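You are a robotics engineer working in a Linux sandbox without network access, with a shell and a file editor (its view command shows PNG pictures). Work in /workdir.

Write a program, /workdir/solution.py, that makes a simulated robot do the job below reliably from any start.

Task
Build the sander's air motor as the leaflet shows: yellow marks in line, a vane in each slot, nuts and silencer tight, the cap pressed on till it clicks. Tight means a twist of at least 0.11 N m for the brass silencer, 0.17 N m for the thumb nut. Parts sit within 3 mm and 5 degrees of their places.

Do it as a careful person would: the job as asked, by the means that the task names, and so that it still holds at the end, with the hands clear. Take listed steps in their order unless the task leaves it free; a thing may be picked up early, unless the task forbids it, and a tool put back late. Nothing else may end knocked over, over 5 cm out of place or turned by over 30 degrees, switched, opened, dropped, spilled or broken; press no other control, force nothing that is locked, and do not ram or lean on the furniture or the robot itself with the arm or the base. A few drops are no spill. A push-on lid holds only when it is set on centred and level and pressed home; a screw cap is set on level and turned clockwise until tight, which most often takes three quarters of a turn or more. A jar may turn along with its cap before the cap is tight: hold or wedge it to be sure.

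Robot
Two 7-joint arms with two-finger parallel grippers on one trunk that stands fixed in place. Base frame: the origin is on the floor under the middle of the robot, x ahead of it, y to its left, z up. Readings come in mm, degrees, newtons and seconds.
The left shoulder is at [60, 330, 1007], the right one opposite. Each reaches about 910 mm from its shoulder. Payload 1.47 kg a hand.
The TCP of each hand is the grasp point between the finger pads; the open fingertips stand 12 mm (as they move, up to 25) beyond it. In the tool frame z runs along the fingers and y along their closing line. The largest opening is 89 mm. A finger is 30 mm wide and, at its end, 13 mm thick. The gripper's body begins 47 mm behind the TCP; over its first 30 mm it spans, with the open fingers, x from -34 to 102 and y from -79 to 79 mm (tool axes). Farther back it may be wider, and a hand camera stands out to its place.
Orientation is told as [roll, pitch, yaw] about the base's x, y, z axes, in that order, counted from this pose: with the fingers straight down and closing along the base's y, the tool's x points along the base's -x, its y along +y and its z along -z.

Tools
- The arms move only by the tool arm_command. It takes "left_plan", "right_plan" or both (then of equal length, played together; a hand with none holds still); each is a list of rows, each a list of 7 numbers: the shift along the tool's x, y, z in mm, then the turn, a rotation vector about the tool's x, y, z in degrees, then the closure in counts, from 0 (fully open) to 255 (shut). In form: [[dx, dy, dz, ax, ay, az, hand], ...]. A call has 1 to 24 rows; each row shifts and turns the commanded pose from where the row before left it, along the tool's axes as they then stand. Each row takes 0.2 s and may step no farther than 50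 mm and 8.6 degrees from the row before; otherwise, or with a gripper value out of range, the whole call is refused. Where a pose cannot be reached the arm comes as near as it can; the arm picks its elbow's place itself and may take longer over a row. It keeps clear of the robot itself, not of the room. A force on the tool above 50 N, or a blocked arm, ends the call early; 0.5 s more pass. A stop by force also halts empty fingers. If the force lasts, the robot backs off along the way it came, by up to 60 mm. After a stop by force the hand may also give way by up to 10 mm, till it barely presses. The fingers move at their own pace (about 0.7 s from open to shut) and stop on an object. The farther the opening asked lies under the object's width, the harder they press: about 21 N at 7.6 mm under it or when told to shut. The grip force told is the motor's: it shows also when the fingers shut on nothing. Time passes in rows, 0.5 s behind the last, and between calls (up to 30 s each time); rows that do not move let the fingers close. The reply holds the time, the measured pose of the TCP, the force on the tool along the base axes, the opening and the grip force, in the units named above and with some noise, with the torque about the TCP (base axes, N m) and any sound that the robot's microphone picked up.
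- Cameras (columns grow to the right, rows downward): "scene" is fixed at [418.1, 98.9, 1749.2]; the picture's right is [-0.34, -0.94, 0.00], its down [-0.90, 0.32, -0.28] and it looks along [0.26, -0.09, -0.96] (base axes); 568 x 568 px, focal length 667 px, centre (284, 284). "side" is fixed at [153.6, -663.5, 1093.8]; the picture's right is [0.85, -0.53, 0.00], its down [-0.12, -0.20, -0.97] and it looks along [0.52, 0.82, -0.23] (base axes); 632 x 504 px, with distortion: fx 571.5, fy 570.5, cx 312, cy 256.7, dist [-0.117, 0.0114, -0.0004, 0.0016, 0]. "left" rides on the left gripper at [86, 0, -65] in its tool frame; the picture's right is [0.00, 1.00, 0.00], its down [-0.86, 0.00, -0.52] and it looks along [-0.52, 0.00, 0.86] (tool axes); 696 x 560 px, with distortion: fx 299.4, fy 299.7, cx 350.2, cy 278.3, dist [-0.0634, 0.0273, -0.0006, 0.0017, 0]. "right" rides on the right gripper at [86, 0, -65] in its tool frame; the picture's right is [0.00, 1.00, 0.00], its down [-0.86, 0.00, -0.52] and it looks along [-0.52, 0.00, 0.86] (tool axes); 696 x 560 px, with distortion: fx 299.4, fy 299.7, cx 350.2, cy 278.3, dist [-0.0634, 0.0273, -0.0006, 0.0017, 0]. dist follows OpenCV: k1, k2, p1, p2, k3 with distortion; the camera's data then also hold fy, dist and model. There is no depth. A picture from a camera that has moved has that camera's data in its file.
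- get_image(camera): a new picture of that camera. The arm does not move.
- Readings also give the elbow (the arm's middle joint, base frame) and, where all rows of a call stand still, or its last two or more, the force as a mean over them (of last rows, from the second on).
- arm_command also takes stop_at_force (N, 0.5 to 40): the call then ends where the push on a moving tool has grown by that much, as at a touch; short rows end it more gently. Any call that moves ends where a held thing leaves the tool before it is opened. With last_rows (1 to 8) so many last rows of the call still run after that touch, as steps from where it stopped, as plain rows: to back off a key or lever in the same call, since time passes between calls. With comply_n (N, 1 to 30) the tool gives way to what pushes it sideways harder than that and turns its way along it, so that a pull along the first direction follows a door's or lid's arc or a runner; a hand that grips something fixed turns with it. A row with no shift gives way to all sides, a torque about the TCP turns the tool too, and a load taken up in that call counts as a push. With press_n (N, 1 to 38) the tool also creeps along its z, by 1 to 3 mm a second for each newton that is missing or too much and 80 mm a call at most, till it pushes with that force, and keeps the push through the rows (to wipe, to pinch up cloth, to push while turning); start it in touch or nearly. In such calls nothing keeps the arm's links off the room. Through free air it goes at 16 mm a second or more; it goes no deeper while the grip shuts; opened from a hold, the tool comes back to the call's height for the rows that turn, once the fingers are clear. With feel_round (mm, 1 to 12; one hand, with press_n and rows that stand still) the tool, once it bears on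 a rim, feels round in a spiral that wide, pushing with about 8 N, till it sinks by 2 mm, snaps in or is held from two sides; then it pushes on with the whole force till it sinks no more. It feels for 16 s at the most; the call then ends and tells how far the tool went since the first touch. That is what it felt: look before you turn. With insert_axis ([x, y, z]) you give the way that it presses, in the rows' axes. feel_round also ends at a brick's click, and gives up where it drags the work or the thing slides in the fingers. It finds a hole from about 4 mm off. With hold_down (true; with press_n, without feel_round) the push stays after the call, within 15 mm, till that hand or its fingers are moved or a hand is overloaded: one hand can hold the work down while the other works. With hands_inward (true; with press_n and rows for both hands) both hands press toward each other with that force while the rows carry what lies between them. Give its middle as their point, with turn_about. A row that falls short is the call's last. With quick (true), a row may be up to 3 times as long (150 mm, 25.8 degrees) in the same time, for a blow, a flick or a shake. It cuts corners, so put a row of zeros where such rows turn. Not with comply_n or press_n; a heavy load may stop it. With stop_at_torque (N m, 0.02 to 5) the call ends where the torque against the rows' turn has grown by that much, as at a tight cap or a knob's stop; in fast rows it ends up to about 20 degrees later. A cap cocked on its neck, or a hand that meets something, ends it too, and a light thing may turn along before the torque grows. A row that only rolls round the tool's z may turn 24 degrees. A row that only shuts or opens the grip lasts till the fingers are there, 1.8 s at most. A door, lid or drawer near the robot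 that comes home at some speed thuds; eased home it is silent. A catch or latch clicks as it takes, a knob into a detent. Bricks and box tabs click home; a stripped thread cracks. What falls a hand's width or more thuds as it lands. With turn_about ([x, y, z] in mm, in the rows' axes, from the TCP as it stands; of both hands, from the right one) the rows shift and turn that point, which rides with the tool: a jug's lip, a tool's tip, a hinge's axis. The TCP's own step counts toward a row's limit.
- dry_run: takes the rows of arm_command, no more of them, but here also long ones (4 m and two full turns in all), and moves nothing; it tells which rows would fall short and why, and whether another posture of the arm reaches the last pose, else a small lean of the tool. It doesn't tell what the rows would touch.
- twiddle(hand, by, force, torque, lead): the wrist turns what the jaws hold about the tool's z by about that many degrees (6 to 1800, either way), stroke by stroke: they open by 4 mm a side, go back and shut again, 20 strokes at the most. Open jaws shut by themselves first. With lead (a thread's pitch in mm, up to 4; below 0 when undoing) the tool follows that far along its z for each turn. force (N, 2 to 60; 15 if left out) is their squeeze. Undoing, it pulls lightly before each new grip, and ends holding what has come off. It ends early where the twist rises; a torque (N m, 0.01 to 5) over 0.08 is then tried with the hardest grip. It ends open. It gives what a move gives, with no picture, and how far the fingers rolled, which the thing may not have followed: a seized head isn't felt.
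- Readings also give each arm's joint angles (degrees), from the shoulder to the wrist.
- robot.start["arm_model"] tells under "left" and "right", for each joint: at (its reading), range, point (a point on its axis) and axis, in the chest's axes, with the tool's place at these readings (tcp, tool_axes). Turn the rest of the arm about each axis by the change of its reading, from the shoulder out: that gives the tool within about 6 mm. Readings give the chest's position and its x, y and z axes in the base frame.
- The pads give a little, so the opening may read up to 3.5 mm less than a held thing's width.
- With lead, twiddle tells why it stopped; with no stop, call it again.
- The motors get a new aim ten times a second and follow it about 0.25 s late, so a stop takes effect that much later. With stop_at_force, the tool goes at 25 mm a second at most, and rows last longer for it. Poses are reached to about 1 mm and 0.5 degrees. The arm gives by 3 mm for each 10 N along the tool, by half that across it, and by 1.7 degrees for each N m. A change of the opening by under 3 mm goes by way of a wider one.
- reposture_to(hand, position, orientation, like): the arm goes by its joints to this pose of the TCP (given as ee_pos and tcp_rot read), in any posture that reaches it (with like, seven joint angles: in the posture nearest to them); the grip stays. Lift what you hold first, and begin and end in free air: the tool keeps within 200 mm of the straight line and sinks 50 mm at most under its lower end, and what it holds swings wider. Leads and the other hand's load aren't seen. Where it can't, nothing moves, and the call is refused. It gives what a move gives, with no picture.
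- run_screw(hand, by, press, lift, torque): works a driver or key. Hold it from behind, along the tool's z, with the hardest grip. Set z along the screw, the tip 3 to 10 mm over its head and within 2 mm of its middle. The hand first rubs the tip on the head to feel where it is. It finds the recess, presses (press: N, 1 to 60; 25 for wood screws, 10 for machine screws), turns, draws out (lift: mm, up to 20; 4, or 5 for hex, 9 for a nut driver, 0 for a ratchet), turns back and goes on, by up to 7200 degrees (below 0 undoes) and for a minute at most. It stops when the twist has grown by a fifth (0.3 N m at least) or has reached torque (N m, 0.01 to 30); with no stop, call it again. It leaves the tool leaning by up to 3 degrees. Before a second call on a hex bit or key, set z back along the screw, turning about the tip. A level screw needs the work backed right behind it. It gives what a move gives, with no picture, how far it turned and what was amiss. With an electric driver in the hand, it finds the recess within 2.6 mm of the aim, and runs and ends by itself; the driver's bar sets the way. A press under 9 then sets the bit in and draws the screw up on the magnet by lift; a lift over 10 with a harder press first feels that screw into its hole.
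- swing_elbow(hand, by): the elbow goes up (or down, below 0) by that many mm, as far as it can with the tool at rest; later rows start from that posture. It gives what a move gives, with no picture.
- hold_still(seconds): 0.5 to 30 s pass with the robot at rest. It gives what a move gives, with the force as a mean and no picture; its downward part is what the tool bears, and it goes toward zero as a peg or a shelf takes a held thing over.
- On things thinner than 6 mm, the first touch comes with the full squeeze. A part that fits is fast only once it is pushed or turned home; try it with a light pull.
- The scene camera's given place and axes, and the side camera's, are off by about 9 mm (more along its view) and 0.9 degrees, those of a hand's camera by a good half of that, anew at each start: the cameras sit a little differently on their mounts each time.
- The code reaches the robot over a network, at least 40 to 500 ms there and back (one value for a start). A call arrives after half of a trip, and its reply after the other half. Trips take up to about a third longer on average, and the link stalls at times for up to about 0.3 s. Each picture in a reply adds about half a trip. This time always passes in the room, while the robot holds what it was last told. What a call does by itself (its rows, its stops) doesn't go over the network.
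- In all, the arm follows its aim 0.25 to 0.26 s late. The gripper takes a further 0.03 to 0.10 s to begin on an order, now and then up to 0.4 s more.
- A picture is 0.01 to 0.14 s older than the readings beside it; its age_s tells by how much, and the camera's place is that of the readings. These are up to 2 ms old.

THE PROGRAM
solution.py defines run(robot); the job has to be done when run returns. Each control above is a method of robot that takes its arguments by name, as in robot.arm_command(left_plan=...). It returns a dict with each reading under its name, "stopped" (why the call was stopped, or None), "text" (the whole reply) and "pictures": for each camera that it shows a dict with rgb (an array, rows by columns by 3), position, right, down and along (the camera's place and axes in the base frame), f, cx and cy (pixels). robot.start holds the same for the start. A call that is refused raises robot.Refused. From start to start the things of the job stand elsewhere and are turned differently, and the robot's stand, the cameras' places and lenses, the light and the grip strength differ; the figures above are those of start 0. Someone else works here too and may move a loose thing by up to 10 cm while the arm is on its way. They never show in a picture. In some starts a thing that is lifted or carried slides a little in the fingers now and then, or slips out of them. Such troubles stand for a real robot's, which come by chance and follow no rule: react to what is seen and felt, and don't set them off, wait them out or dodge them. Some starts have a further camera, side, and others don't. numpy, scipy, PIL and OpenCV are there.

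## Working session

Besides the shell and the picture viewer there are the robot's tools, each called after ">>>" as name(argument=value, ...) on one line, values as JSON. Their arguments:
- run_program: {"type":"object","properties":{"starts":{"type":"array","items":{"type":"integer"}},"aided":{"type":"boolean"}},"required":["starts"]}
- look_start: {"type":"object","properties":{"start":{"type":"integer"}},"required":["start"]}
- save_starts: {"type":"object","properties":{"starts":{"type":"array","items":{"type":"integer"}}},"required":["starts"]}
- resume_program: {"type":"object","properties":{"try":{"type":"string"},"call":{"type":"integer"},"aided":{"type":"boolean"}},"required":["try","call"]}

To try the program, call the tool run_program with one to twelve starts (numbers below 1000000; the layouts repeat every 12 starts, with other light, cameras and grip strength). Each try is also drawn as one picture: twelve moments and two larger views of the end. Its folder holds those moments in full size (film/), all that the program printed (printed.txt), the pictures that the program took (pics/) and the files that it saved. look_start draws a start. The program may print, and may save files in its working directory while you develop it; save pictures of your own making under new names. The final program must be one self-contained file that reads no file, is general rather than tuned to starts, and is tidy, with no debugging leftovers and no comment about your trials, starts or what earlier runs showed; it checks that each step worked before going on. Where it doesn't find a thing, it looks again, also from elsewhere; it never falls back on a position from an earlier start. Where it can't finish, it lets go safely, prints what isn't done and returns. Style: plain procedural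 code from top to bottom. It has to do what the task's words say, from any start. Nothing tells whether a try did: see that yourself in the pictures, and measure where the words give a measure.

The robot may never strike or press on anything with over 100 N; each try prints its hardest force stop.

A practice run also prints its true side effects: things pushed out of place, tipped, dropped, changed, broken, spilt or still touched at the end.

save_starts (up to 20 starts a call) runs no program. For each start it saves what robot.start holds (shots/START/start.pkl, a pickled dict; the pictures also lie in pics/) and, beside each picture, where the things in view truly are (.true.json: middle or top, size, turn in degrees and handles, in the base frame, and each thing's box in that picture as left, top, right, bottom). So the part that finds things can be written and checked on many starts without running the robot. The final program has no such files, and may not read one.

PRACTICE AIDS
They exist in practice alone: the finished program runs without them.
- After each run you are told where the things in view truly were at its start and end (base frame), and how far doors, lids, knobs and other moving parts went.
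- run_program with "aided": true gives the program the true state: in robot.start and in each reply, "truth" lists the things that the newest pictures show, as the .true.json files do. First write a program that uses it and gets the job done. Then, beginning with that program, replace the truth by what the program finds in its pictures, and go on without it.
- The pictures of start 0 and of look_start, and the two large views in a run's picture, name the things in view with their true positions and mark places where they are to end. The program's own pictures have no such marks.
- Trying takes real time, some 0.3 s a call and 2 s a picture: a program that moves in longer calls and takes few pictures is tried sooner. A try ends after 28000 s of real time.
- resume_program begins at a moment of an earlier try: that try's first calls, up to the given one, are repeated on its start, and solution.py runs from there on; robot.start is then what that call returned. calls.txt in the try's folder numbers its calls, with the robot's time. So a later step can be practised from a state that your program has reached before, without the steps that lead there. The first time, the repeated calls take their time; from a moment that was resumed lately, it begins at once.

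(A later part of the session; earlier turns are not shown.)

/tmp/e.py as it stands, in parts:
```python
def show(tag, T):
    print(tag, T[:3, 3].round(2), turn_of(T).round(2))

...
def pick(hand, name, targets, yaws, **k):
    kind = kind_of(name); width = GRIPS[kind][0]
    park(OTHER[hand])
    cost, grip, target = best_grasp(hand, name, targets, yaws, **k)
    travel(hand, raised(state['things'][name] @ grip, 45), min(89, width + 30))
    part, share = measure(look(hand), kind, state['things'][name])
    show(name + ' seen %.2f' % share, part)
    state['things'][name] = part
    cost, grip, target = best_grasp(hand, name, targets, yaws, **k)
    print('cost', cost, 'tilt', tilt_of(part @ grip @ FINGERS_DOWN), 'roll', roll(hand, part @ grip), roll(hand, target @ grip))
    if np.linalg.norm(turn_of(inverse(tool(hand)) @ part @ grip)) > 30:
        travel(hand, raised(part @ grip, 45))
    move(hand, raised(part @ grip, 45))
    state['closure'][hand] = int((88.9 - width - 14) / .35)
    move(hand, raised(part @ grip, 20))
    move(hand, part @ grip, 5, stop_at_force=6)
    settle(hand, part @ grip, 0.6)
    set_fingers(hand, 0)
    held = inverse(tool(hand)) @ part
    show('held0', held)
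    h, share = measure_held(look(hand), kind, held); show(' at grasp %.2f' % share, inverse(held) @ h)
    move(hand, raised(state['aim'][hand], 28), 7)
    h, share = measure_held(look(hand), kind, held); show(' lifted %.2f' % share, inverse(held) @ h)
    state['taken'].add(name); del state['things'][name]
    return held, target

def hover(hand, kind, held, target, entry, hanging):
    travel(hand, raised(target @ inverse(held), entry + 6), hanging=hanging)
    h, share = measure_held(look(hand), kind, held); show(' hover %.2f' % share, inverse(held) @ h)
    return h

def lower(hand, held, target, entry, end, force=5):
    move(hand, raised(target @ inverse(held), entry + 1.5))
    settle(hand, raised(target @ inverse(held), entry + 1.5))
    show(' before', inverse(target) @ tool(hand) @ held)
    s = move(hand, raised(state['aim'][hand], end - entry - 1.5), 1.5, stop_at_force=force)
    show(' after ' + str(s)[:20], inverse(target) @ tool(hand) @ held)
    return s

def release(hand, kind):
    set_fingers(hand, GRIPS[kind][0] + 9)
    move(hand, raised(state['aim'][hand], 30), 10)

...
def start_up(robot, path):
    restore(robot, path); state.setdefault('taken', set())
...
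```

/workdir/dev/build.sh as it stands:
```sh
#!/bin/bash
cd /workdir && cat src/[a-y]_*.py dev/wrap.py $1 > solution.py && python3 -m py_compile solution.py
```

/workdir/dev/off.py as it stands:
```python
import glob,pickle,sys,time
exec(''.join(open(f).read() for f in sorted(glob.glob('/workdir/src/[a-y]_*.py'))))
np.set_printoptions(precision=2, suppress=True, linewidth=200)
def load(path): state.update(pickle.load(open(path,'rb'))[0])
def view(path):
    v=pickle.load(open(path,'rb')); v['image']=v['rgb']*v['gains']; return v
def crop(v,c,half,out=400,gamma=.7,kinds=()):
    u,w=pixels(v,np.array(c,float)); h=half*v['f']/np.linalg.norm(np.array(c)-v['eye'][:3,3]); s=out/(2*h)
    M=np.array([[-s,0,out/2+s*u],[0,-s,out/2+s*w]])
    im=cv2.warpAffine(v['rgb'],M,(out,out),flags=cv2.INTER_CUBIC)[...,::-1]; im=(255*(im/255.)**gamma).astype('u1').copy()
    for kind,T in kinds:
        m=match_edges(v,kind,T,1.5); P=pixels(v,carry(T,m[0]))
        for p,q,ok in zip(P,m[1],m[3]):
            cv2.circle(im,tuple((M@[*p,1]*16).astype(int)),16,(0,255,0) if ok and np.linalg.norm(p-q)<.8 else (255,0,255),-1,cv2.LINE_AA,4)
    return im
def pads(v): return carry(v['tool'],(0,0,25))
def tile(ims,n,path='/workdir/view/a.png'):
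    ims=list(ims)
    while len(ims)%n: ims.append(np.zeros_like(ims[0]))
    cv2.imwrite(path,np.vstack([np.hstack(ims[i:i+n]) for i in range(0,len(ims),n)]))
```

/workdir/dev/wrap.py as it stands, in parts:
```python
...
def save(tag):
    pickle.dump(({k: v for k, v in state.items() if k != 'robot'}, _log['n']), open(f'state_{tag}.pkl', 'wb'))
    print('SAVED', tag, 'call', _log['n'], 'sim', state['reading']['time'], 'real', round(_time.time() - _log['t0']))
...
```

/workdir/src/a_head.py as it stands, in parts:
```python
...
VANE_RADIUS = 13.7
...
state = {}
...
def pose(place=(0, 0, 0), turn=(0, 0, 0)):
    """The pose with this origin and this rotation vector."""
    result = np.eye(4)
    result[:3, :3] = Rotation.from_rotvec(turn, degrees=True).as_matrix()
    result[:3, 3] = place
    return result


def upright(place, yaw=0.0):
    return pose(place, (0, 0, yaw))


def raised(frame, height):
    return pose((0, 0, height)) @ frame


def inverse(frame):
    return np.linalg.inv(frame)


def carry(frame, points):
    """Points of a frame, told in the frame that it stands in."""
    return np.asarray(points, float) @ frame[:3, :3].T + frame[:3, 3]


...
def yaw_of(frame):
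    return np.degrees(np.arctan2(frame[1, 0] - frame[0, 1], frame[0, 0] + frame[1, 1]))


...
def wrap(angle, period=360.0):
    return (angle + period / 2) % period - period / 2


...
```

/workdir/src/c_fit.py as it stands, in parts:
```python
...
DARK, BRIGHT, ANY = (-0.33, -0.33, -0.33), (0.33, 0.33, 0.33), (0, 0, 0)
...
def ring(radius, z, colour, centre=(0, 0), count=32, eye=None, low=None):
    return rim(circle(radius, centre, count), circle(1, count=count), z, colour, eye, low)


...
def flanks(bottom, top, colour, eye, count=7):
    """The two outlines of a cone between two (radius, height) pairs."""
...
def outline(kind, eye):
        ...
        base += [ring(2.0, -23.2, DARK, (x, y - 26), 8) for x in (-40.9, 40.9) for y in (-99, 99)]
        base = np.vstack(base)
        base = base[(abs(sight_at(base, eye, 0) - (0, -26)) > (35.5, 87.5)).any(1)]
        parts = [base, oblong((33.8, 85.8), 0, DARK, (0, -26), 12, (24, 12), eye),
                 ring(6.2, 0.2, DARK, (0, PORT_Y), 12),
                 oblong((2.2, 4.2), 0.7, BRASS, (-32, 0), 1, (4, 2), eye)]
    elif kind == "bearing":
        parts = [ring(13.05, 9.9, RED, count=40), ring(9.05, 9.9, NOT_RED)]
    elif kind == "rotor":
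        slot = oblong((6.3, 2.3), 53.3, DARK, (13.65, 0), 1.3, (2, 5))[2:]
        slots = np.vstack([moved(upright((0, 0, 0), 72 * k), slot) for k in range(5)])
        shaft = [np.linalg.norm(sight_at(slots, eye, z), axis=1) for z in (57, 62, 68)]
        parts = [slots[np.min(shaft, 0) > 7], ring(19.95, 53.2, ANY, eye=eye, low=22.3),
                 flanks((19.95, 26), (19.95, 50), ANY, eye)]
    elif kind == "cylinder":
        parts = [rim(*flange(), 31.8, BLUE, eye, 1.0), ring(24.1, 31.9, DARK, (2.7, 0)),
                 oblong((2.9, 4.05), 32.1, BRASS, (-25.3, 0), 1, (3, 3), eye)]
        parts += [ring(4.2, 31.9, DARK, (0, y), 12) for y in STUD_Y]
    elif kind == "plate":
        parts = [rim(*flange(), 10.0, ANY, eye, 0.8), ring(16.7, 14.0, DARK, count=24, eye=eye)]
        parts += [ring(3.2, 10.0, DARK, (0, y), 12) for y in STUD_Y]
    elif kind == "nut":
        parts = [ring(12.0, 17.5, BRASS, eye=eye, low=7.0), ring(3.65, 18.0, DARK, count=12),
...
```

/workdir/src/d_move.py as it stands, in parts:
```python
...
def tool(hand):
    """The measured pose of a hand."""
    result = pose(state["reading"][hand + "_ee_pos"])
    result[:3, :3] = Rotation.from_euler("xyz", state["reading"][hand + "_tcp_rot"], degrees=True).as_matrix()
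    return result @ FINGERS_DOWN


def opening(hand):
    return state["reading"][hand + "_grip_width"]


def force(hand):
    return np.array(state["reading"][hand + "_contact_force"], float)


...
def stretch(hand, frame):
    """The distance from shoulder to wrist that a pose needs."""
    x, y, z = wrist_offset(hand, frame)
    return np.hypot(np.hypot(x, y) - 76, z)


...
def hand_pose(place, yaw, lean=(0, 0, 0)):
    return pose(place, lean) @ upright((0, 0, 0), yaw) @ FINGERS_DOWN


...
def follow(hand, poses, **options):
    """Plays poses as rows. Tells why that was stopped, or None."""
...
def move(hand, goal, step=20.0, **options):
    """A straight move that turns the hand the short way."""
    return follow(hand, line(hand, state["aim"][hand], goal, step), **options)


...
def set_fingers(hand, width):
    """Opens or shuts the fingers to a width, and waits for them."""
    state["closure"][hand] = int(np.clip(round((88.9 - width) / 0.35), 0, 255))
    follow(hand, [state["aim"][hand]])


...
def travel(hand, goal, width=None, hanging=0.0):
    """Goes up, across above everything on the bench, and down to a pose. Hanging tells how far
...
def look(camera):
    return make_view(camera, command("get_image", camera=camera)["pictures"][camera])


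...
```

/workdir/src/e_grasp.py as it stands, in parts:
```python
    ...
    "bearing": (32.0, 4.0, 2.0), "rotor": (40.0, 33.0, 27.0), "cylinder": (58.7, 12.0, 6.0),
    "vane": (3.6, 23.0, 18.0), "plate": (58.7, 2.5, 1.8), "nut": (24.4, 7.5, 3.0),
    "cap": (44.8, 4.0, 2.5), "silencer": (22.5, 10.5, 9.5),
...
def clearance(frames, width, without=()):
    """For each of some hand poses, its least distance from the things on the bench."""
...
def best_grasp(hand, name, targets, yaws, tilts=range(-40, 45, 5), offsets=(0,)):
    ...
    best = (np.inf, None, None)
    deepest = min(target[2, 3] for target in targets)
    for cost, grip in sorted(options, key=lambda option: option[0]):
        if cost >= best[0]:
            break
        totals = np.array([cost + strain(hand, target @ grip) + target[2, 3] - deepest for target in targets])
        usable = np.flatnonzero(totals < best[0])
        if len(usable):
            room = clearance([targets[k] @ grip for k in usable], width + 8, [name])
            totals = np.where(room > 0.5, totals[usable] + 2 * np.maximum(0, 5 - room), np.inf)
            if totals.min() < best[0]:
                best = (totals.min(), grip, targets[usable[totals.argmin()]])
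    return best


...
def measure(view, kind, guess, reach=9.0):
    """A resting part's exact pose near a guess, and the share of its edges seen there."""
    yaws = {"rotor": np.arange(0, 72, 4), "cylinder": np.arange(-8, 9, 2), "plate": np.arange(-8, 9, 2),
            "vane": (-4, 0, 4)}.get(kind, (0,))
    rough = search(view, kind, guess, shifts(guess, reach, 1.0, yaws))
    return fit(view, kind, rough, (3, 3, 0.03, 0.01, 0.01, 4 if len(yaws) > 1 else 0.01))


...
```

```bash
cd /workdir; export OMP_NUM_THREADS=1; ls runs/008_start0/; cat runs/008_start0/trace.txt | cut -c1-200 | sed -n 1,30p; cat > /tmp/a.py <<'E'
exec(open('/workdir/dev/off.py').read())
R='/workdir/runs/008_start0/'
load(R+'state_cyl2.pkl')
fs=sorted(glob.glob(R+'v*.pkl')); print(fs)
ims=[]
H=state['housing']['right']
for f in fs[-4:]:
    v=view(f); T,s=measure(v,'rotor',H@pose((0,0,-21.8)))
    ims.append(crop(v,H[:3,3]+(0,0,32),36,kinds=[('rotor',T)]))
tile(ims,2)
E
python3 /tmp/a.py
```

```text
calls.txt
film
film.png
pics
printed.txt
solution.py
state_cyl.pkl
state_cyl2.pkl
state_cylhover.pkl
trace.txt
v0079.pkl
v0089.pkl
v0091.pkl
v0093.pkl
v0099.pkl
v0102.pkl
v0104.pkl
v0107.pkl
78 129.1 arm_com l 16  [682.3, 270.2, 818.0] [0.1, -0.2, 56.3] F [-0.3, 0.3, 0.4] T [0.01, 0.0, -0.02] w 88.3 0.1 J7 -101.2 
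80 130.5 arm_com l 1  [684.0, 272.7, 818.1] [0.1, -0.2, 56.8] F [-0.5, 0.1, -0.6] T [-0.04, 0.02, -0.01] w 88.3 0.0 J7 -101.1 
81 131.5 arm_com l 2  [683.2, 274.4, 794.0] [0.2, -0.1, 56.8] F [-0.6, 0.1, -0.6] T [-0.02, -0.02, 0.0] w 73.2 0.1 J7 -100.6 
82 133.1 arm_com l 5 {'stop_at_force': 6} [683.1, 272.9, 772.3] [-0.1, 0.3, 56.8] F [-0.3, 0.1, -0.8] T [0.0, 0.0, -0.03] w 73.2 0.1 J7 -100.2 
83 133.8 arm_com l 1  [683.8, 272.4, 773.2] [0.0, -0.2, 56.8] F [0.8, -0.3, 1.3] T [0.04, -0.02, 0.02] w 73.2 0.1 J7 -99.9 
84 134.6 arm_com l 1  [683.9, 272.6, 774.3] [0.0, -0.2, 56.8] F [-0.3, 0.2, 0.4] T [0.0, 0.0, 0.01] w 73.2 0.0 J7 -99.9 
85 135.3 arm_com l 1  [682.6, 272.9, 773.6] [-0.1, 0.3, 56.8] F [0.6, 0.7, 0.5] T [0.03, 0.0, 0.01] w 73.2 0.1 J7 -100.3 
86 136.1 arm_com l 1  [683.8, 274.0, 773.3] [0.0, 0.0, 57.2] F [-0.4, 0.0, -0.4] T [0.0, -0.03, 0.0] w 73.2 0.1 J7 -99.8 
87 136.8 arm_com l 1  [683.1, 272.5, 773.1] [0.0, 0.0, 57.2] F [0.4, -0.1, 0.4] T [0.03, -0.01, -0.01] w 73.2 0.0 J7 -99.7 
88 138.3 arm_com l 1  [683.2, 272.4, 773.3] [0.0, 0.0, 57.1] F [0.5, -0.4, -0.3] T [-0.04, -0.07, 0.0] w 58.8 21.1 J7 -99.7 
90 139.9 arm_com l 4  [684.3, 273.0, 801.9] [0.0, 0.0, 57.1] F [1.2, -0.6, -2.3] T [-0.03, -0.01, 0.0] w 58.8 21.1 J7 -100.7 
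92 143.3 arm_com l 13  [679.5, 59.8, 868.1] [0.0, 0.0, 90.0] F [-0.7, 0.8, -2.0] T [-0.03, 0.01, 0.02] w 58.8 20.8 J7 -54.6 
94 144.2 arm_com l 1  [678.9, 59.2, 864.4] [0.0, 0.0, 90.0] F [-0.5, -0.2, -1.6] T [0.02, 0.01, -0.02] w 58.8 21.4 J7 -54.5 
95 149.6 arm_com l 24 {'stop_at_force': 5} [679.5, 58.9, 829.7] [0.0, 0.0, 90.4] F [0.7, -0.9, -1.8] T [-0.01, -0.05, -0.06] w 58.8 21.1 J7 -53.5 
96 152.8 arm_com l 13 {'stop_at_force': 5} [679.6, 58.6, 811.3] [0.0, 0.0, 90.4] F [0.8, 1.6, 0.9] T [0.06, -0.02, -0.02] w 58.8 20.9 J7 -53.2 
97 153.8 arm_com l 1  [679.1, 58.2, 810.0] [0.0, 0.0, 90.4] F [0.7, -0.5, -0.3] T [0.0, 0.02, 0.02] w 67.4 0.0 J7 -53.1 
98 154.9 arm_com l 3  [679.1, 58.3, 838.5] [0.0, 0.0, 90.4] F [0.5, -0.1, -0.4] T [-0.02, -0.02, -0.02] w 67.4 0.0 J7 -53.7 
100 159.4 arm_com l 17  [401.4, 470.0, 999.1] [0.2, 0.0, 120.1] F [-0.3, 0.1, 0.0] T [0.0, 0.0, 0.0] w 67.4 0.0 J7 -87.6 
101 164.2 arm_com r 18  [670.5, 54.7, 866.2] [-8.2, 12.7, 179.2] F [-0.9, 0.0, -0.1] T [-0.02, 0.01, -0.01] w 20.4 0.1 J7 37.5 
103 167.6 arm_com r 12  [669.6, 53.8, 867.5] [-15.1, -0.2, 120.2] F [-0.5, 0.5, 0.0] T [-0.03, -0.01, 0.05] w 20.4 0.0 J7 92.3 
105 173.6 arm_com r 24  [670.4, 53.5, 891.3] [14.6, 4.4, -74.1] F [0.3, 0.1, 0.0] T [0.01, 0.03, 0.01] w 20.4 0.1 J7 -59.7 
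106 175.0 arm_com r 4  [670.6, 53.0, 867.2] [15.2, 0.3, -60.0] F [0.1, 0.8, -0.1] T [0.0, 0.0, 0.03] w 20.4 0.1 J7 -72.5 
['/workdir/runs/008_start0/v0079.pkl', '/workdir/runs/008_start0/v0089.pkl', '/workdir/runs/008_start0/v0091.pkl', '/workdir/runs/008_start0/v0093.pkl', '/workdir/runs/008_start0/v0099.pkl', '/workdir/runs/008_start0/v0102.pkl', '/workdir/runs/008_start0/v0104.pkl', '/workdir/runs/008_start0/v0107.pkl']
```

View /workdir/view/a.png

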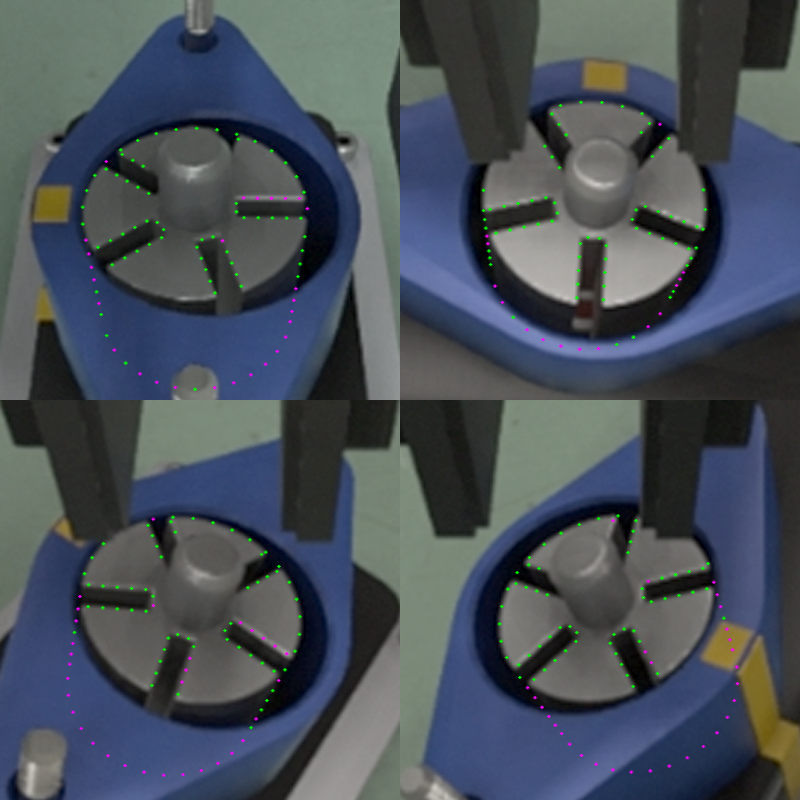

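```bash
cd /workdir; python3 - <<'E'
p='src/c_fit.py'; s=open(p).read()
s=s.replace('''    elif kind == "rotor":
''','''    elif kind in ("rotor", "slots"):
''').replace('''        parts = [slots[np.min(shaft, 0) > 7], ring(19.95, 53.2, ANY, eye=eye, low=22.3),
                 flanks((19.95, 26), (19.95, 50), ANY, eye)]
''','''        parts = [slots[np.min(shaft, 0) > 7]]
        if kind == "rotor":
            parts += [ring(19.95, 53.2, ANY, eye=eye, low=22.3), flanks((19.95, 26), (19.95, 50), ANY, eye)]
        else:
            parts.append(ring(19.95, 53.2, BRIGHT, count=40)[np.arange(40) % 8 > 0])
''')
open(p,'w').write(s)
p='src/e_grasp.py'; s=open(p).read()
s=s.replace('''yaws = {"rotor": np.arange(0, 72, 4),''','''yaws = {"rotor": np.arange(-36, 36, 4), "slots": np.arange(-36, 36, 3),''')
open(p,'w').write(s)
p='dev/e2.py'; s=open(p).read()
s=s.replace('''    held = inverse(tool(hand)) @ part
''','''    held = inverse(tool(hand)) @ part
    held[1, 3] = inverse(grip)[1, 3]
    if kind == 'vane': held[:3, :3] = inverse(grip)[:3, :3]
    print(' opening', opening(hand))
''')
open(p,'w').write(s)
E
cat > dev/e4.py <<'E'
def run(robot):
    start_up(robot, '/workdir/runs/008_start0/state_cyl2.pkl')
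    H = state['housing']['right']
    seat = H @ pose((0, 0, -21.8))
    rotor, share = measure(look('right'), 'slots', seat, 2); show('rotor %.2f' % share, inverse(H) @ rotor)
    for k in range(5):
        slot = rotor @ upright((0, 0, 0), 72 * k) @ pose((VANE_RADIUS, 0, 21.8))
        targets = [raised(slot, z) @ upright((0, 0, 0), a) for z in (10, 12, 14, 17, 20, 24) for a in (0, 180)]
        held, target = pick('right', f'vane {k + 1}', targets, (0, 180), tilts=range(-30, 35, 5), offsets=(-12, -10, -8, 0, 8, 10, 12))
        depth = target[2, 3] - slot[2, 3]
        print('depth', depth)
        target = raised(target, -depth)
        h = hover('right', 'vane', held, target, 33, 25)
        r2, share = measure(look('right'), 'slots', rotor, 1); show('rotor %.2f' % share, inverse(H) @ r2)
        target = r2 @ inverse(rotor) @ target; rotor = r2
        save(f'vanehover{k}')
        s = lower('right', held, target, 32, depth, 3)
        look('right')
        if s: return
        release('right', 'vane')
        rotor, share = measure(look('right'), 'slots', rotor, 1); show('rotor %.2f' % share, inverse(H) @ rotor)
        save(f'vane{k}')
E
cat dev/e2.py dev/e4.py > /tmp/e.py; dev/build.sh /tmp/e.py
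```

```text
(no output)
```

>>> resume_program(try="008_start0", call=107)

```text
start 0: the program ran to its end; ended at 227 s after 38 calls; force stops 0; side effects: motor vane1 is still touched; picture: runs/009_start0/film.png
truly, at the start (base frame, mm): ball bearing middle [556.0, 184.0, 745.0], turned -111.0 degrees; ball bearing middle [570.0, 269.0, 745.0], turned -127.0 degrees; slotted rotor middle [847.0, 190.0, 784.0], turned -95.0 degrees; motor cylinder middle [684.0, 273.0, 756.0], turned -123.0 degrees; rotor vane middle [545.0, -54.0, 764.0], turned 12.0 degrees; rotor vane middle [553.0, -91.0, 764.0], turned 12.0 degrees; rotor vane middle [561.0, -128.0, 764.0], turned 12.0 degrees; rotor vane middle [569.0, -165.0, 764.0], turned 12.0 degrees; rotor vane middle [577.0, -203.0, 764.0], turned 12.0 degrees; end plate middle [675.0, -140.0, 748.0], turned -101.0 degrees; thumb nut middle [824.0, -53.0, 749.0], turned -101.0 degrees; thumb nut middle [780.0, -192.0, 749.0], turned -123.0 degrees; dust cap middle [724.0, -268.0, 747.0], turned -59.0 degrees; brass silencer middle [842.0, 131.0, 786.0], turned -95.0 degrees; vane block middle [561.0, -128.0, 750.0], turned -78.0 degrees
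truly, at the end (base frame, mm): ball bearing middle [680.0, 60.0, 773.0], turned -112.0 degrees; ball bearing middle [570.0, 269.0, 745.0], turned -127.0 degrees; slotted rotor middle [679.0, 60.0, 790.0], turned -144.0 degrees; motor cylinder middle [680.0, 60.0, 794.0], turned -90.0 degrees; rotor vane middle [697.0, 60.0, 794.0], turned 178.0 degrees; rotor vane middle [684.0, 74.0, 815.0], turned -108.0 degrees; rotor vane middle [561.0, -128.0, 764.0], turned 12.0 degrees; rotor vane middle [569.0, -165.0, 764.0], turned 12.0 degrees; rotor vane middle [577.0, -203.0, 764.0], turned 12.0 degrees; end plate middle [675.0, -140.0, 748.0], turned -101.0 degrees; thumb nut middle [824.0, -53.0, 749.0], turned -101.0 degrees; thumb nut middle [780.0, -192.0, 749.0], turned -123.0 degrees; dust cap middle [724.0, -268.0, 747.0], turned -59.0 degrees; brass silencer middle [842.0, 130.0, 786.0], turned -94.0 degrees; rotor block middle [844.0, 164.0, 756.0], turned -94.0 degrees; vane block middle [561.0, -128.0, 750.0], turned -78.0 degrees
rotor 0.97 [ -0.36  -0.1  -21.8 ] [ 0.  -0.  -0.5]
vane 1 seen 1.00 [545.08 -54.25 748.  ] [-0.   -0.   14.29]
cost 14.515296213386591 tilt 19.99999281538661 roll 194.59211219129716 35.800303185811046
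 opening 3.9
held0 [27.21 -0.   46.07] [177.27  -0.   -31.26]
 at grasp 0.89 [ 0.61 -0.96 -0.09] [-0.35 -0.29 -0.96]
 lifted 0.83 [ 0.1  -0.77  0.81] [-0.27 -0.54 -1.39]
depth 12.0
 hover 0.94 [ 0.61 -0.67 -0.13] [-0.13 -0.15 -1.06]
rotor 0.93 [ -0.56  -0.3  -21.8 ] [-0.    0.   -0.53]
SAVED vanehover0 call 121 sim 193.4 real 111
 before [-0.1   0.41 32.81] [ 0.38 -0.1   0.07]
 after None [ 0.31  0.41 11.59] [0.38 0.   0.07]
rotor 0.91 [ -0.74   0.16 -21.8 ] [-0.    0.   -0.39]
SAVED vane0 call 128 sim 201.6 real 130
vane 2 seen 1.00 [553.27 -91.34 748.  ] [-0.  -0.  13.8]
cost 20.773822429358347 tilt 15.000000231309775 roll 191.28543830167712 317.89372965551576
 opening 3.7
held0 [12.18 -0.   46.33] [178.46  -0.   -23.49]
 at grasp 0.00 [-0.  0.  0.] [ 0. -0. -0.]
 lifted 0.00 [ 0. -0. -0.] [-0. -0. -0.]
depth 12.0
 hover 0.00 [0. 0. 0.] [-0.  0. -0.]
rotor 0.90 [ -0.86  -0.37 -21.81] [-0.    0.   -0.59]
SAVED vanehover1 call 142 sim 222.8 real 177
 before [-0.11  0.03 33.5 ] [0.29 0.   0.28]
 after stopped in row 12 (r [-1.09 -0.19 20.  ] [0.29 0.   0.28]
```

```bash
cd /workdir; export OMP_NUM_THREADS=1; cat runs/009_start0/trace.txt | cut -c1-200 | tail -12; cat > /tmp/a.py <<'E'
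exec(open('/workdir/dev/off.py').read())
R='/workdir/runs/009_start0/'
load(R+'state_vanehover1.pkl')
fs=sorted(glob.glob(R+'v*.pkl')); print([f[-8:] for f in fs if 'state' not in f])
ims=[]
for f in [fs[i] for i in (4,6,7,10,12,-1)]:
    v=view(f)
    ims.append(crop(v,pads(v),42,out=330))
tile(ims,3)
E
python3 /tmp/a.py
```

```text
127 201.6 arm_com r 3  [703.4, 61.1, 871.3] [-0.4, -19.9, -0.2] F [0.6, -0.4, -0.3] T [0.04, -0.02, 0.01] w 12.9 0.1 J7 -126.0 
129 208.1 arm_com r 24  [556.9, -91.4, 875.7] [-0.2, -15.1, -166.3] F [-0.1, 0.0, 0.1] T [-0.01, 0.01, 0.02] w 33.8 0.1 J7 15.1 
130 209.2 arm_com r 2  [556.9, -92.9, 842.6] [-0.2, -15.1, -166.3] F [0.2, 0.0, 0.5] T [0.02, -0.03, 0.0] w 33.8 0.0 J7 15.0 
132 211.0 arm_com r 1  [553.1, -92.0, 842.9] [-0.2, -15.0, -166.2] F [-0.2, 0.4, 0.2] T [0.0, 0.02, 0.03] w 33.8 0.1 J7 15.7 
133 212.0 arm_com r 2  [553.4, -90.9, 817.0] [-0.2, -15.1, -166.2] F [0.2, 0.1, 0.0] T [0.0, 0.01, -0.01] w 18.0 0.0 J7 16.0 
134 213.6 arm_com r 5 {'stop_at_force': 6} [553.5, -91.0, 796.0] [-0.2, -15.0, -166.2] F [-0.7, -0.1, -1.1] T [-0.02, 0.03, 0.02] w 18.0 0.2 J7 16.1 
135 214.7 arm_com r 1  [553.4, -90.9, 795.9] [-0.2, -15.0, -166.2] F [0.3, 0.2, 0.2] T [0.02, -0.01, 0.0] w 3.7 18.3 J7 16.1 
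137 216.3 arm_com r 4  [553.5, -90.8, 824.9] [-0.2, -15.0, -166.2] F [-0.2, -0.2, -0.7] T [0.01, -0.03, 0.03] w 3.7 17.4 J7 15.9 
139 221.9 arm_com r 24  [683.5, 74.5, 881.1] [-0.3, -15.0, 71.9] F [0.5, 0.2, 0.9] T [0.03, 0.05, 0.0] w 3.7 18.5 J7 133.7 
140 222.8 arm_com r 1  [683.6, 74.0, 865.0] [-0.3, -15.0, 71.9] F [-0.6, -0.3, -0.4] T [-0.03, 0.01, -0.02] w 3.7 18.0 J7 133.2 
143 224.0 arm_com r 1  [683.3, 72.8, 859.4] [-0.3, -15.0, 71.9] F [-0.2, 0.1, 1.1] T [-0.02, -0.01, 0.0] w 3.7 17.7 J7 133.0 
144 226.9 arm_com r 15 {'stop_at_force': 3} [683.4, 73.8, 845.9] [-0.3, -15.0, 71.9] F [-0.1, 0.0, -0.5] T [0.0, -0.01, 0.02] w 3.7 18.6 J7 132.7 stopped in row 12 (right hand): the force on the tool 
['0108.pkl', '0110.pkl', '0115.pkl', '0117.pkl', '0120.pkl', '0121.pkl', '0125.pkl', '0128.pkl', '0131.pkl', '0136.pkl', '0138.pkl', '0141.pkl', '0142.pkl', '0145.pkl']
```

View /workdir/view/a.png

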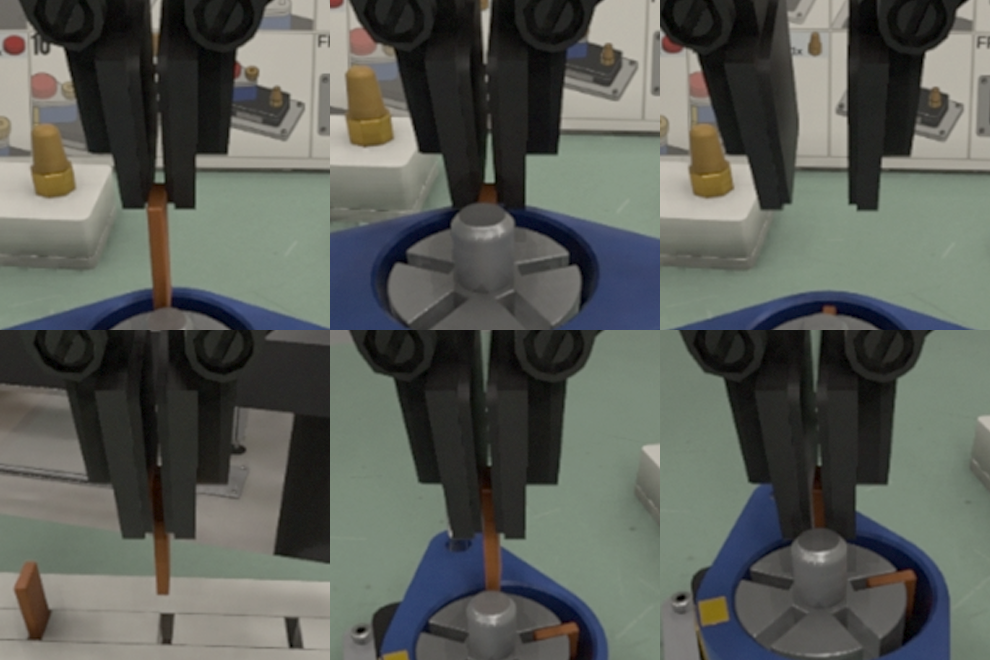

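```bash
cd /workdir; python3 - <<'E'
p='src/e_grasp.py'; s=open(p).read()
s=s.replace("np.where(room > 0.5, totals[usable] + 2 * np.maximum(0, 5 - room), np.inf)","np.where(room > 1.3, totals[usable] + 3 * np.maximum(0, 2.5 - room) + 0.3 * np.maximum(0, 8 - room), np.inf)")
open(p,'w').write(s)
E
cat > dev/e4.py <<'E'
def run(robot):
    start_up(robot, '/workdir/runs/009_start0/state_vane0.pkl')
    H = state['housing']['right']
    seat = H @ pose((0, 0, -21.8))
    rotor, share = measure(look('right'), 'slots', seat, 2); show('rotor %.2f' % share, inverse(H) @ rotor)
    for k in range(1, 5):
        state['things']['rotor'] = rotor
        slot = rotor @ upright((0, 0, 0), 72 * k) @ pose((VANE_RADIUS, 0, 21.8))
        targets = [raised(slot, z) @ upright((0, 0, 0), a) for z in (10, 11, 12, 13, 15, 17, 20, 24, 26) for a in (0, 180)]
        held, target = pick('right', f'vane {k + 1}', targets, (0, 180), tilts=range(-30, 35, 5), offsets=range(-18, 19, 2))
        depth = target[2, 3] - slot[2, 3]
        print('depth', depth, 'at pads', carry(held, (0, 0, 27)))
        target = raised(target, -depth)
        h = hover('right', 'vane', held, target, 33, 25)
        r2, share = measure(look('right'), 'slots', rotor, 1); show('rotor %.2f' % share, inverse(H) @ r2)
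        target = r2 @ inverse(rotor) @ target; rotor = r2
        save(f'vanehover{k}')
        s = lower('right', held, target, 32, depth, 3)
        look('right')
        if s: return
        set_fingers('right', 10)
        look('right')
        move('right', raised(state['aim']['right'], 30), 10)
        rotor, share = measure(look('right'), 'slots', rotor, 1); show('rotor %.2f' % share, inverse(H) @ rotor)
        save(f'vane{k}')
    travel('right', hand_pose(H[:3, 3] + (-30, -16, 95), 200, (8, -13, 0)), 60)
    look('right')
    save('vanes')
E
cat dev/e2.py dev/e4.py > /tmp/e.py; dev/build.sh /tmp/e.py
```

```text
(no output)
```

>>> resume_program(try="009_start0", call=128)

```text
start 0: the program ran to its end; ended at 231 s after 18 calls; force stops 0; side effects: motor vane1 is still touched; picture: runs/010_start0/film.png
truly, at the start (base frame, mm): ball bearing middle [556.0, 184.0, 745.0], turned -111.0 degrees; ball bearing middle [570.0, 269.0, 745.0], turned -127.0 degrees; slotted rotor middle [847.0, 190.0, 784.0], turned -95.0 degrees; motor cylinder middle [684.0, 273.0, 756.0], turned -123.0 degrees; rotor vane middle [545.0, -54.0, 764.0], turned 12.0 degrees; rotor vane middle [553.0, -91.0, 764.0], turned 12.0 degrees; rotor vane middle [561.0, -128.0, 764.0], turned 12.0 degrees; rotor vane middle [569.0, -165.0, 764.0], turned 12.0 degrees; rotor vane middle [577.0, -203.0, 764.0], turned 12.0 degrees; end plate middle [675.0, -140.0, 748.0], turned -101.0 degrees; thumb nut middle [824.0, -53.0, 749.0], turned -101.0 degrees; thumb nut middle [780.0, -192.0, 749.0], turned -123.0 degrees; dust cap middle [724.0, -268.0, 747.0], turned -59.0 degrees; brass silencer middle [842.0, 131.0, 786.0], turned -95.0 degrees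; vane block middle [561.0, -128.0, 750.0], turned -78.0 degrees
truly, at the end (base frame, mm): ball bearing middle [570.0, 269.0, 745.0], turned -127.0 degrees; slotted rotor middle [679.0, 60.0, 790.0], turned -144.0 degrees; motor cylinder middle [680.0, 60.0, 794.0], turned -90.0 degrees; rotor vane middle [694.0, 59.0, 794.0], turned 180.0 degrees; rotor vane middle [684.0, 74.0, 809.0], turned -109.0 degrees; rotor vane middle [561.0, -128.0, 764.0], turned 12.0 degrees; rotor vane middle [569.0, -165.0, 764.0], turned 12.0 degrees; rotor vane middle [577.0, -203.0, 764.0], turned 12.0 degrees; end plate middle [675.0, -140.0, 748.0], turned -101.0 degrees; thumb nut middle [824.0, -53.0, 749.0], turned -101.0 degrees; thumb nut middle [780.0, -192.0, 749.0], turned -123.0 degrees; dust cap middle [724.0, -268.0, 747.0], turned -59.0 degrees; brass silencer middle [842.0, 130.0, 786.0], turned -94.0 degrees; rotor block middle [844.0, 164.0, 756.0], turned -94.0 degrees; vane block middle [561.0, -128.0, 750.0], turned -78.0 degrees; leaflet middle [1022.0, 69.0, 873.0], turned -91.0 degrees
rotor 0.91 [ -0.79   0.04 -21.8 ] [-0.    0.   -0.43]
vane 2 seen 1.00 [553.57 -91.22 748.  ] [-0.   -0.   14.02]
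cost 18.104646477949064 tilt 14.999997899634135 roll 191.1085746129173 318.0338000945289
 opening 3.4
held0 [14.14 -0.   46.53] [178.46  -0.   -23.49]
 at grasp 0.00 [ 0. -0.  0.] [ 0.  0. -0.]
 lifted 0.00 [-0. -0.  0.] [ 0.  0. -0.]
depth 12.0 at pads [ 7.15 -0.   20.45]
 hover 0.00 [0. 0. 0.] [ 0. -0.  0.]
rotor 0.94 [ -0.95  -0.45 -21.8 ] [-0.    0.   -0.65]
SAVED vanehover1 call 143 sim 225.9 real 100
 before [-0.33 -0.48 32.78] [-0.29  0.2  -0.1 ]
 after stopped in row 15 (r [-0.56 -0.24 13.88] [-0.39  0.1  -0.07]
```

```bash
cd /workdir; export OMP_NUM_THREADS=1; cat runs/010_start0/trace.txt | cut -c1-200 | tail -5; cat > /tmp/a.py <<'E'
exec(open('/workdir/dev/off.py').read())
R='/workdir/runs/010_start0/'
load(R+'state_vanehover1.pkl')
fs=sorted(glob.glob(R+'v*.pkl')); print([f[-8:] for f in fs if 'state' not in f])
ims=[]
H=state['housing']['right']
for f in ['/workdir/runs/009_start0/v0142.pkl','/workdir/runs/009_start0/v0145.pkl',fs[-2],fs[-1]]:
    v=view(f)
    ims.append(crop(v,H[:3,3]+(0,0,38),34,out=400))
tile(ims,2)
E
python3 /tmp/a.py
```

```text
138 219.5 arm_com r 4  [552.8, -91.0, 824.9] [0.0, -14.8, -166.0] F [0.0, 0.0, 0.8] T [0.01, 0.02, -0.01] w 3.4 18.3 J7 15.7 
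140 225.0 arm_com r 24  [684.8, 75.3, 882.5] [-0.2, -15.1, 71.9] F [0.4, 0.5, -0.5] T [0.02, -0.02, 0.02] w 3.4 18.4 J7 133.6 
141 225.9 arm_com r 1  [684.9, 75.1, 865.9] [-0.2, -15.1, 72.0] F [-0.9, 0.2, -0.9] T [0.0, -0.01, 0.02] w 3.4 18.3 J7 133.2 
144 227.0 arm_com r 1  [683.8, 74.5, 859.4] [0.3, -15.2, 71.3] F [-0.2, 0.4, 0.0] T [0.02, 0.01, -0.02] w 3.4 19.2 J7 133.4 
145 230.7 arm_com r 15 {'stop_at_force': 3} [684.2, 74.7, 840.5] [0.4, -15.1, 71.3] F [0.9, 0.8, 0.1] T [-0.01, -0.04, -0.01] w 3.4 18.4 J7 133.0 stopped in row 15 (right hand): the force on the tool 
['0129.pkl', '0132.pkl', '0137.pkl', '0139.pkl', '0142.pkl', '0143.pkl', '0146.pkl']
```

View /workdir/view/a.png

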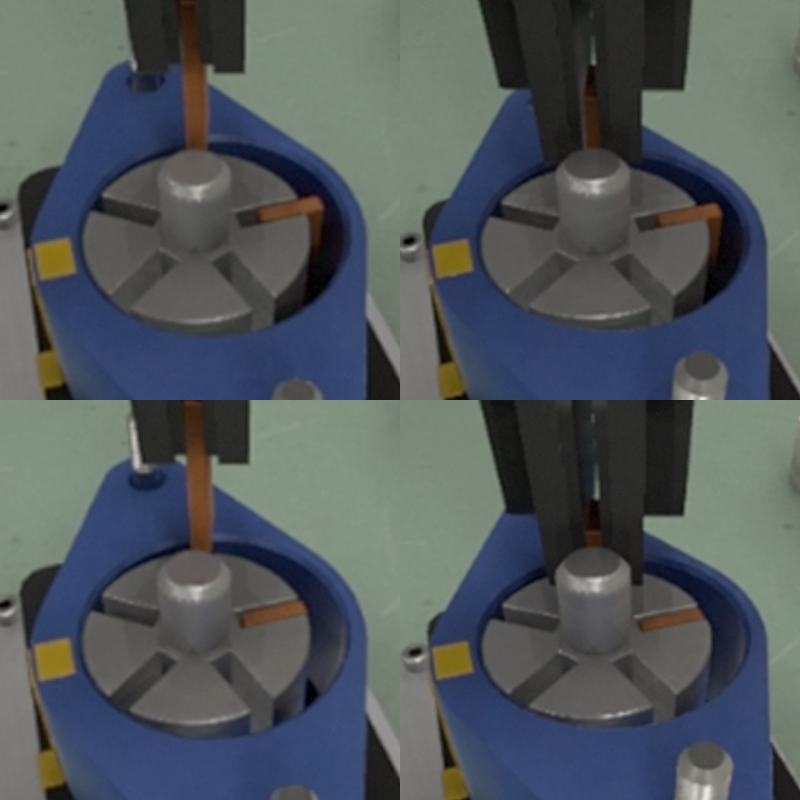

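```bash
cd /workdir; python3 - <<'E'
p='src/e_grasp.py'; s=open(p).read()
s=s.replace("""            room = clearance([targets[k] @ grip for k in usable], width + 8, [name])
""","""            frames = [targets[k] @ grip for k in usable]
            room = np.minimum(clearance(frames, width, [name]), clearance(frames, width + 8, [name]))
""")
s=s.replace('"vane": (3.6, 23.0, 18.0)','"vane": (3.6, 22.0, 18.0)')
open(p,'w').write(s)
E
cat > dev/e4.py <<'E'
def run(robot):
    start_up(robot, '/workdir/runs/008_start0/state_cyl2.pkl')
    H = state['housing']['right']
    seat = H @ pose((0, 0, -21.8))
    rotor, share = measure(look('right'), 'slots', seat, 2); show('rotor %.2f' % share, inverse(H) @ rotor)
    for k in range(5):
        a = 228 + wrap(yaw_of(rotor) - 228, 72)
        rotor = upright(rotor[:3, 3], a)
        state['things']['rotor'] = rotor
        slot = rotor @ pose((14.0, 0, 21.8))
        targets = [raised(slot, z) for z in (10, 11, 12, 13, 14, 15, 17, 20, 24, 26)]
        held, target = pick('right', f'vane {k + 1}', targets, (0, 180), tilts=(10,), offsets=range(-6, 12, 1))
        depth = target[2, 3] - slot[2, 3]
        print('depth', depth, 'at pads', carry(held, (0, 0, 27)), 'angle', a)
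        target = raised(target, -depth)
        h = hover('right', 'vane', held, target, 33, 25)
        r2, share = measure(look('right'), 'slots', rotor, 1); show('rotor %.2f' % share, inverse(H) @ r2)
        target = r2 @ inverse(rotor) @ target; rotor = r2
        save(f'vanehover{k}')
        s = lower('right', held, target, 32, depth, 3)
        if s: return
        c = upright(H[:3, 3]); base = state['aim']['right']
        poses = [c @ upright((0, 0, 0), t) @ inverse(c) @ base for t in np.linspace(0, 156 - a, 13)[1:]]
        print('swing', clearance(poses, 4).round(1), [round(stretch('right', p)) for p in poses])
        s = follow('right', poses[:6]); print(s, force('right'), state['reading']['right_wrist_torque'])
        s = follow('right', poses[6:]); print(s, force('right'), state['reading']['right_wrist_torque'])
        set_fingers('right', 10)
        move('right', raised(state['aim']['right'], 30), 10)
        rotor, share = measure(look('right'), 'slots', upright(rotor[:3, 3], 156), 1); show('rotor %.2f' % share, inverse(H) @ rotor)
        save(f'vane{k}')
    travel('right', hand_pose(H[:3, 3] + (-30, -16, 95), 200, (8, -13, 0)), 60)
    look('right')
    save('vanes')
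E
cat dev/e2.py dev/e4.py > /tmp/e.py; dev/build.sh /tmp/e.py
```

```text
(no output)
```

>>> resume_program(try="008_start0", call=107)

```text
start 0: the program ran to its end; ended at 233 s after 47 calls; force stops 0; side effects: motor vane1 is still touched; picture: runs/011_start0/film.png
truly, at the start (base frame, mm): ball bearing middle [556.0, 184.0, 745.0], turned -111.0 degrees; ball bearing middle [570.0, 269.0, 745.0], turned -127.0 degrees; slotted rotor middle [847.0, 190.0, 784.0], turned -95.0 degrees; motor cylinder middle [684.0, 273.0, 756.0], turned -123.0 degrees; rotor vane middle [545.0, -54.0, 764.0], turned 12.0 degrees; rotor vane middle [553.0, -91.0, 764.0], turned 12.0 degrees; rotor vane middle [561.0, -128.0, 764.0], turned 12.0 degrees; rotor vane middle [569.0, -165.0, 764.0], turned 12.0 degrees; rotor vane middle [577.0, -203.0, 764.0], turned 12.0 degrees; end plate middle [675.0, -140.0, 748.0], turned -101.0 degrees; thumb nut middle [824.0, -53.0, 749.0], turned -101.0 degrees; thumb nut middle [780.0, -192.0, 749.0], turned -123.0 degrees; dust cap middle [724.0, -268.0, 747.0], turned -59.0 degrees; brass silencer middle [842.0, 131.0, 786.0], turned -95.0 degrees; vane block middle [561.0, -128.0, 750.0], turned -78.0 degrees
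truly, at the end (base frame, mm): ball bearing middle [570.0, 269.0, 745.0], turned -127.0 degrees; slotted rotor middle [680.0, 61.0, 790.0], turned 160.0 degrees; motor cylinder middle [680.0, 60.0, 794.0], turned -90.0 degrees; rotor vane middle [667.0, 66.0, 794.0], turned 160.0 degrees; rotor vane middle [671.0, 50.0, 824.0], turned -128.0 degrees; rotor vane middle [561.0, -128.0, 764.0], turned 12.0 degrees; rotor vane middle [569.0, -165.0, 764.0], turned 12.0 degrees; rotor vane middle [577.0, -202.0, 764.0], turned 12.0 degrees; end plate middle [675.0, -140.0, 748.0], turned -101.0 degrees; thumb nut middle [824.0, -53.0, 749.0], turned -101.0 degrees; thumb nut middle [780.0, -192.0, 749.0], turned -123.0 degrees; dust cap middle [724.0, -268.0, 747.0], turned -59.0 degrees; brass silencer middle [842.0, 130.0, 786.0], turned -94.0 degrees; rotor block middle [844.0, 164.0, 756.0], turned -94.0 degrees; vane block middle [561.0, -128.0, 750.0], turned -78.0 degrees; leaflet middle [1022.0, 69.0, 873.0], turned -91.0 degrees
rotor 0.95 [ -0.4   -0.07 -21.8 ] [ 0.    0.   -0.28]
vane 1 seen 1.00 [544.03 -53.82 748.  ] [ 0.    0.   13.71]
cost 27.727083536094064 tilt 10.000002444184622 roll 15.414476787515133 176.10497552895316
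 opening 3.5
held0 [-15.42   0.    46.14] [  0. 170.   0.]
 at grasp 0.00 [ 0. -0.  0.] [0. 0. 0.]
 lifted 0.00 [-0.  0.  0.] [-0.  0.  0.]
depth 26.0 at pads [-10.73   0.    19.55] angle 215.85158384933942
 hover 0.00 [-0.  0.  0.] [-0. -0.  0.]
rotor 0.98 [ -0.02  -0.65 -21.8 ] [   0.      0.   -144.43]
SAVED vanehover0 call 123 sim 194.2 real 35
 before [ 0.19  0.3  33.79] [ 0.2  -0.1  -0.13]
 after None [-0.29  0.15 26.49] [ 0.2  -0.1  -0.13]
swing [3.7 3.7 3.7 3.7 3.7 3.7 3.8 3.8 3.8 3.8 3.8 3.8] [613, 613, 614, 615, 616, 618, 620, 623, 625, 629, 632, 636]
None [ 0.3 -0.5 -0.3] [-0.01, 0.04, 0.04]
None [0.4 0.9 0.2] [0.05, -0.01, -0.01]
rotor 1.00 [ -0.02  -0.02 -21.8 ] [ -0.     0.   159.71]
SAVED vane0 call 131 sim 203.7 real 61
vane 2 seen 1.00 [551.99 -90.61 748.  ] [-0.    0.   13.99]
cost 28.899644142561964 tilt 10.000001803706157 roll 11.505941432622313 159.1110382139356
 opening 3.5
held0 [-14.71   0.    45.96] [  0. 170.   0.]
 at grasp 0.00 [-0.  0. -0.] [0. 0. 0.]
 lifted 0.00 [-0.  0.  0.] [0. 0. 0.]
depth 26.0 at pads [-10.02   0.    19.37] angle 231.83931869935847
 hover 0.00 [-0.  0.  0.] [ 0.  0. -0.]
rotor 1.00 [ -0.09   0.82 -21.8 ] [   0.      0.   -128.28]
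SAVED vanehover1 call 146 sim 226.0 real 102
 before [-0.89 -0.75 33.78] [-0.   -0.   -0.15]
 after stopped in row 4 (ri [-0.96 -0.17 30.18] [-0.   -0.   -0.15]
```

```bash
cd /workdir; cat runs/011_start0/trace.txt | cut -c1-170 | tail -14; python3 - <<'E'
import pickle
s=pickle.load(open('/workdir/shots/0/start.pkl','rb'))
print(s.keys()); print(s['text'][:1500] if 'text' in s else '')
E
```

```text
137 215.9 arm_com r 4 {'stop_at_force': 6} [544.5, -91.8, 796.0] [-0.1, 10.0, 14.0] F [0.8, 0.3, 0.2] T [0.01, -0.01, 0.02] w 18.1 0.0 J7 -149.4 
138 216.7 arm_com r 1  [545.7, -92.2, 795.8] [-0.1, 9.9, 14.0] F [0.8, -0.2, 0.0] T [0.0, 0.03, -0.02] w 18.1 0.1 J7 -149.5 
139 217.8 arm_com r 1  [545.6, -92.2, 795.8] [-0.1, 9.9, 14.0] F [-0.6, -0.4, 0.2] T [0.03, 0.01, -0.03] w 3.5 18.9 J7 -149.5 
141 219.3 arm_com r 4  [546.0, -92.6, 823.6] [-0.1, 9.9, 14.0] F [-0.4, -0.9, -0.8] T [-0.01, -0.01, 0.02] w 3.5 18.8 J7 -150.5 
143 224.8 arm_com r 24  [675.1, 53.2, 915.2] [-0.2, 10.1, -128.1] F [0.4, 0.4, 0.0] T [0.0, 0.01, 0.0] w 3.5 18.2 J7 -15.8 
144 226.0 arm_com r 3  [676.3, 53.1, 865.3] [-0.2, 10.1, -128.0] F [0.8, -0.7, -0.2] T [0.04, 0.06, 0.02] w 3.5 18.4 J7 -15.6 
147 227.1 arm_com r 1  [675.5, 54.6, 860.1] [-0.2, 10.1, -128.0] F [-0.9, 0.2, -1.1] T [-0.02, 0.02, 0.0] w 3.5 18.3 J7 -15.5 
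148 227.8 arm_com r 1  [675.5, 55.8, 859.7] [0.3, 10.3, -128.4] F [-0.1, 0.8, -0.2] T [0.06, 0.01, 0.0] w 3.5 18.6 J7 -14.7 
149 228.6 arm_com r 1  [675.1, 54.7, 859.1] [-0.1, 9.6, -128.0] F [-0.3, 0.6, 0.0] T [0.02, 0.01, 0.01] w 3.5 18.6 J7 -15.4 
150 229.4 arm_com r 1  [675.4, 54.4, 859.8] [-0.2, 10.2, -128.5] F [0.1, 0.4, -0.5] T [-0.02, -0.02, 0.0] w 3.5 18.5 J7 -15.0 
151 230.2 arm_com r 1  [675.3, 54.5, 858.3] [-0.2, 10.1, -128.0] F [0.3, 0.0, 0.1] T [-0.02, 0.0, 0.01] w 3.5 18.3 J7 -15.5 
152 230.9 arm_com r 1  [674.5, 55.8, 859.5] [0.4, 9.8, -127.9] F [-0.3, 0.5, 0.7] T [0.0, 0.01, 0.0] w 3.5 18.8 J7 -15.0 
153 231.7 arm_com r 1  [675.3, 56.3, 859.6] [0.0, 10.0, -128.3] F [-0.8, 0.9, -0.5] T [-0.03, 0.01, 0.0] w 3.5 18.2 J7 -15.0 
154 233.0 arm_com r 5 {'stop_at_force': 3} [675.8, 56.0, 856.0] [0.0, 10.0, -128.3] F [0.1, -0.2, -0.2] T [0.0, -0.01, 0.0] w 3.5 18.5 J7 -15.0 stopped in row 4 (right ha
dict_keys(['stopped', 'text', 'time', 'left_ee_pos', 'left_tcp_rot', 'left_contact_force', 'left_wrist_torque', 'left_grip_width', 'left_gripper_force', 'left_joint angles', 'left_elbow', 'right_ee_pos', 'right_tcp_rot', 'right_contact_force', 'right_wrist_torque', 'right_grip_width', 'right_gripper_force', 'right_joint angles', 'right_elbow', 'chest position', 'chest axes', 'pictures', 'arm_model'])
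time: 0.0
left_ee_pos: [425.9, 180.8, 1017.7]
left_tcp_rot: [0.0, 0.0, 0.0]
left_contact_force: [-0.3, 0.1, 0.5]
left_wrist_torque: [0.01, 0.0, 0.02]
left_grip_width: 89.0
left_gripper_force: 0.2
left_joint angles: [38.9, -16.5, -14.8, 124.9, -4.4, 71.1, -153.9]
left_elbow: [43.9, 362.7, 1302.6]
right_ee_pos: [353.9, -167.9, 1100.1]
right_tcp_rot: [0.0, 0.0, 0.0]
right_contact_force: [0.0, 0.0, -0.4]
right_wrist_torque: [-0.01, -0.03, -0.01]
right_grip_width: 88.8
right_gripper_force: 0.1
right_joint angles: [63.5, -30.9, -24.9, 120.5, -12.5, 88.1, -137.8]
right_elbow: [32.1, -435.6, 1285.3]
chest position: [-0.0, -0.0, 1007.0]
chest axes: [[1.0, 0.0, 0.0], [0.0, 1.0, 0.0], [0.0, 0.0, 1.0]]
```

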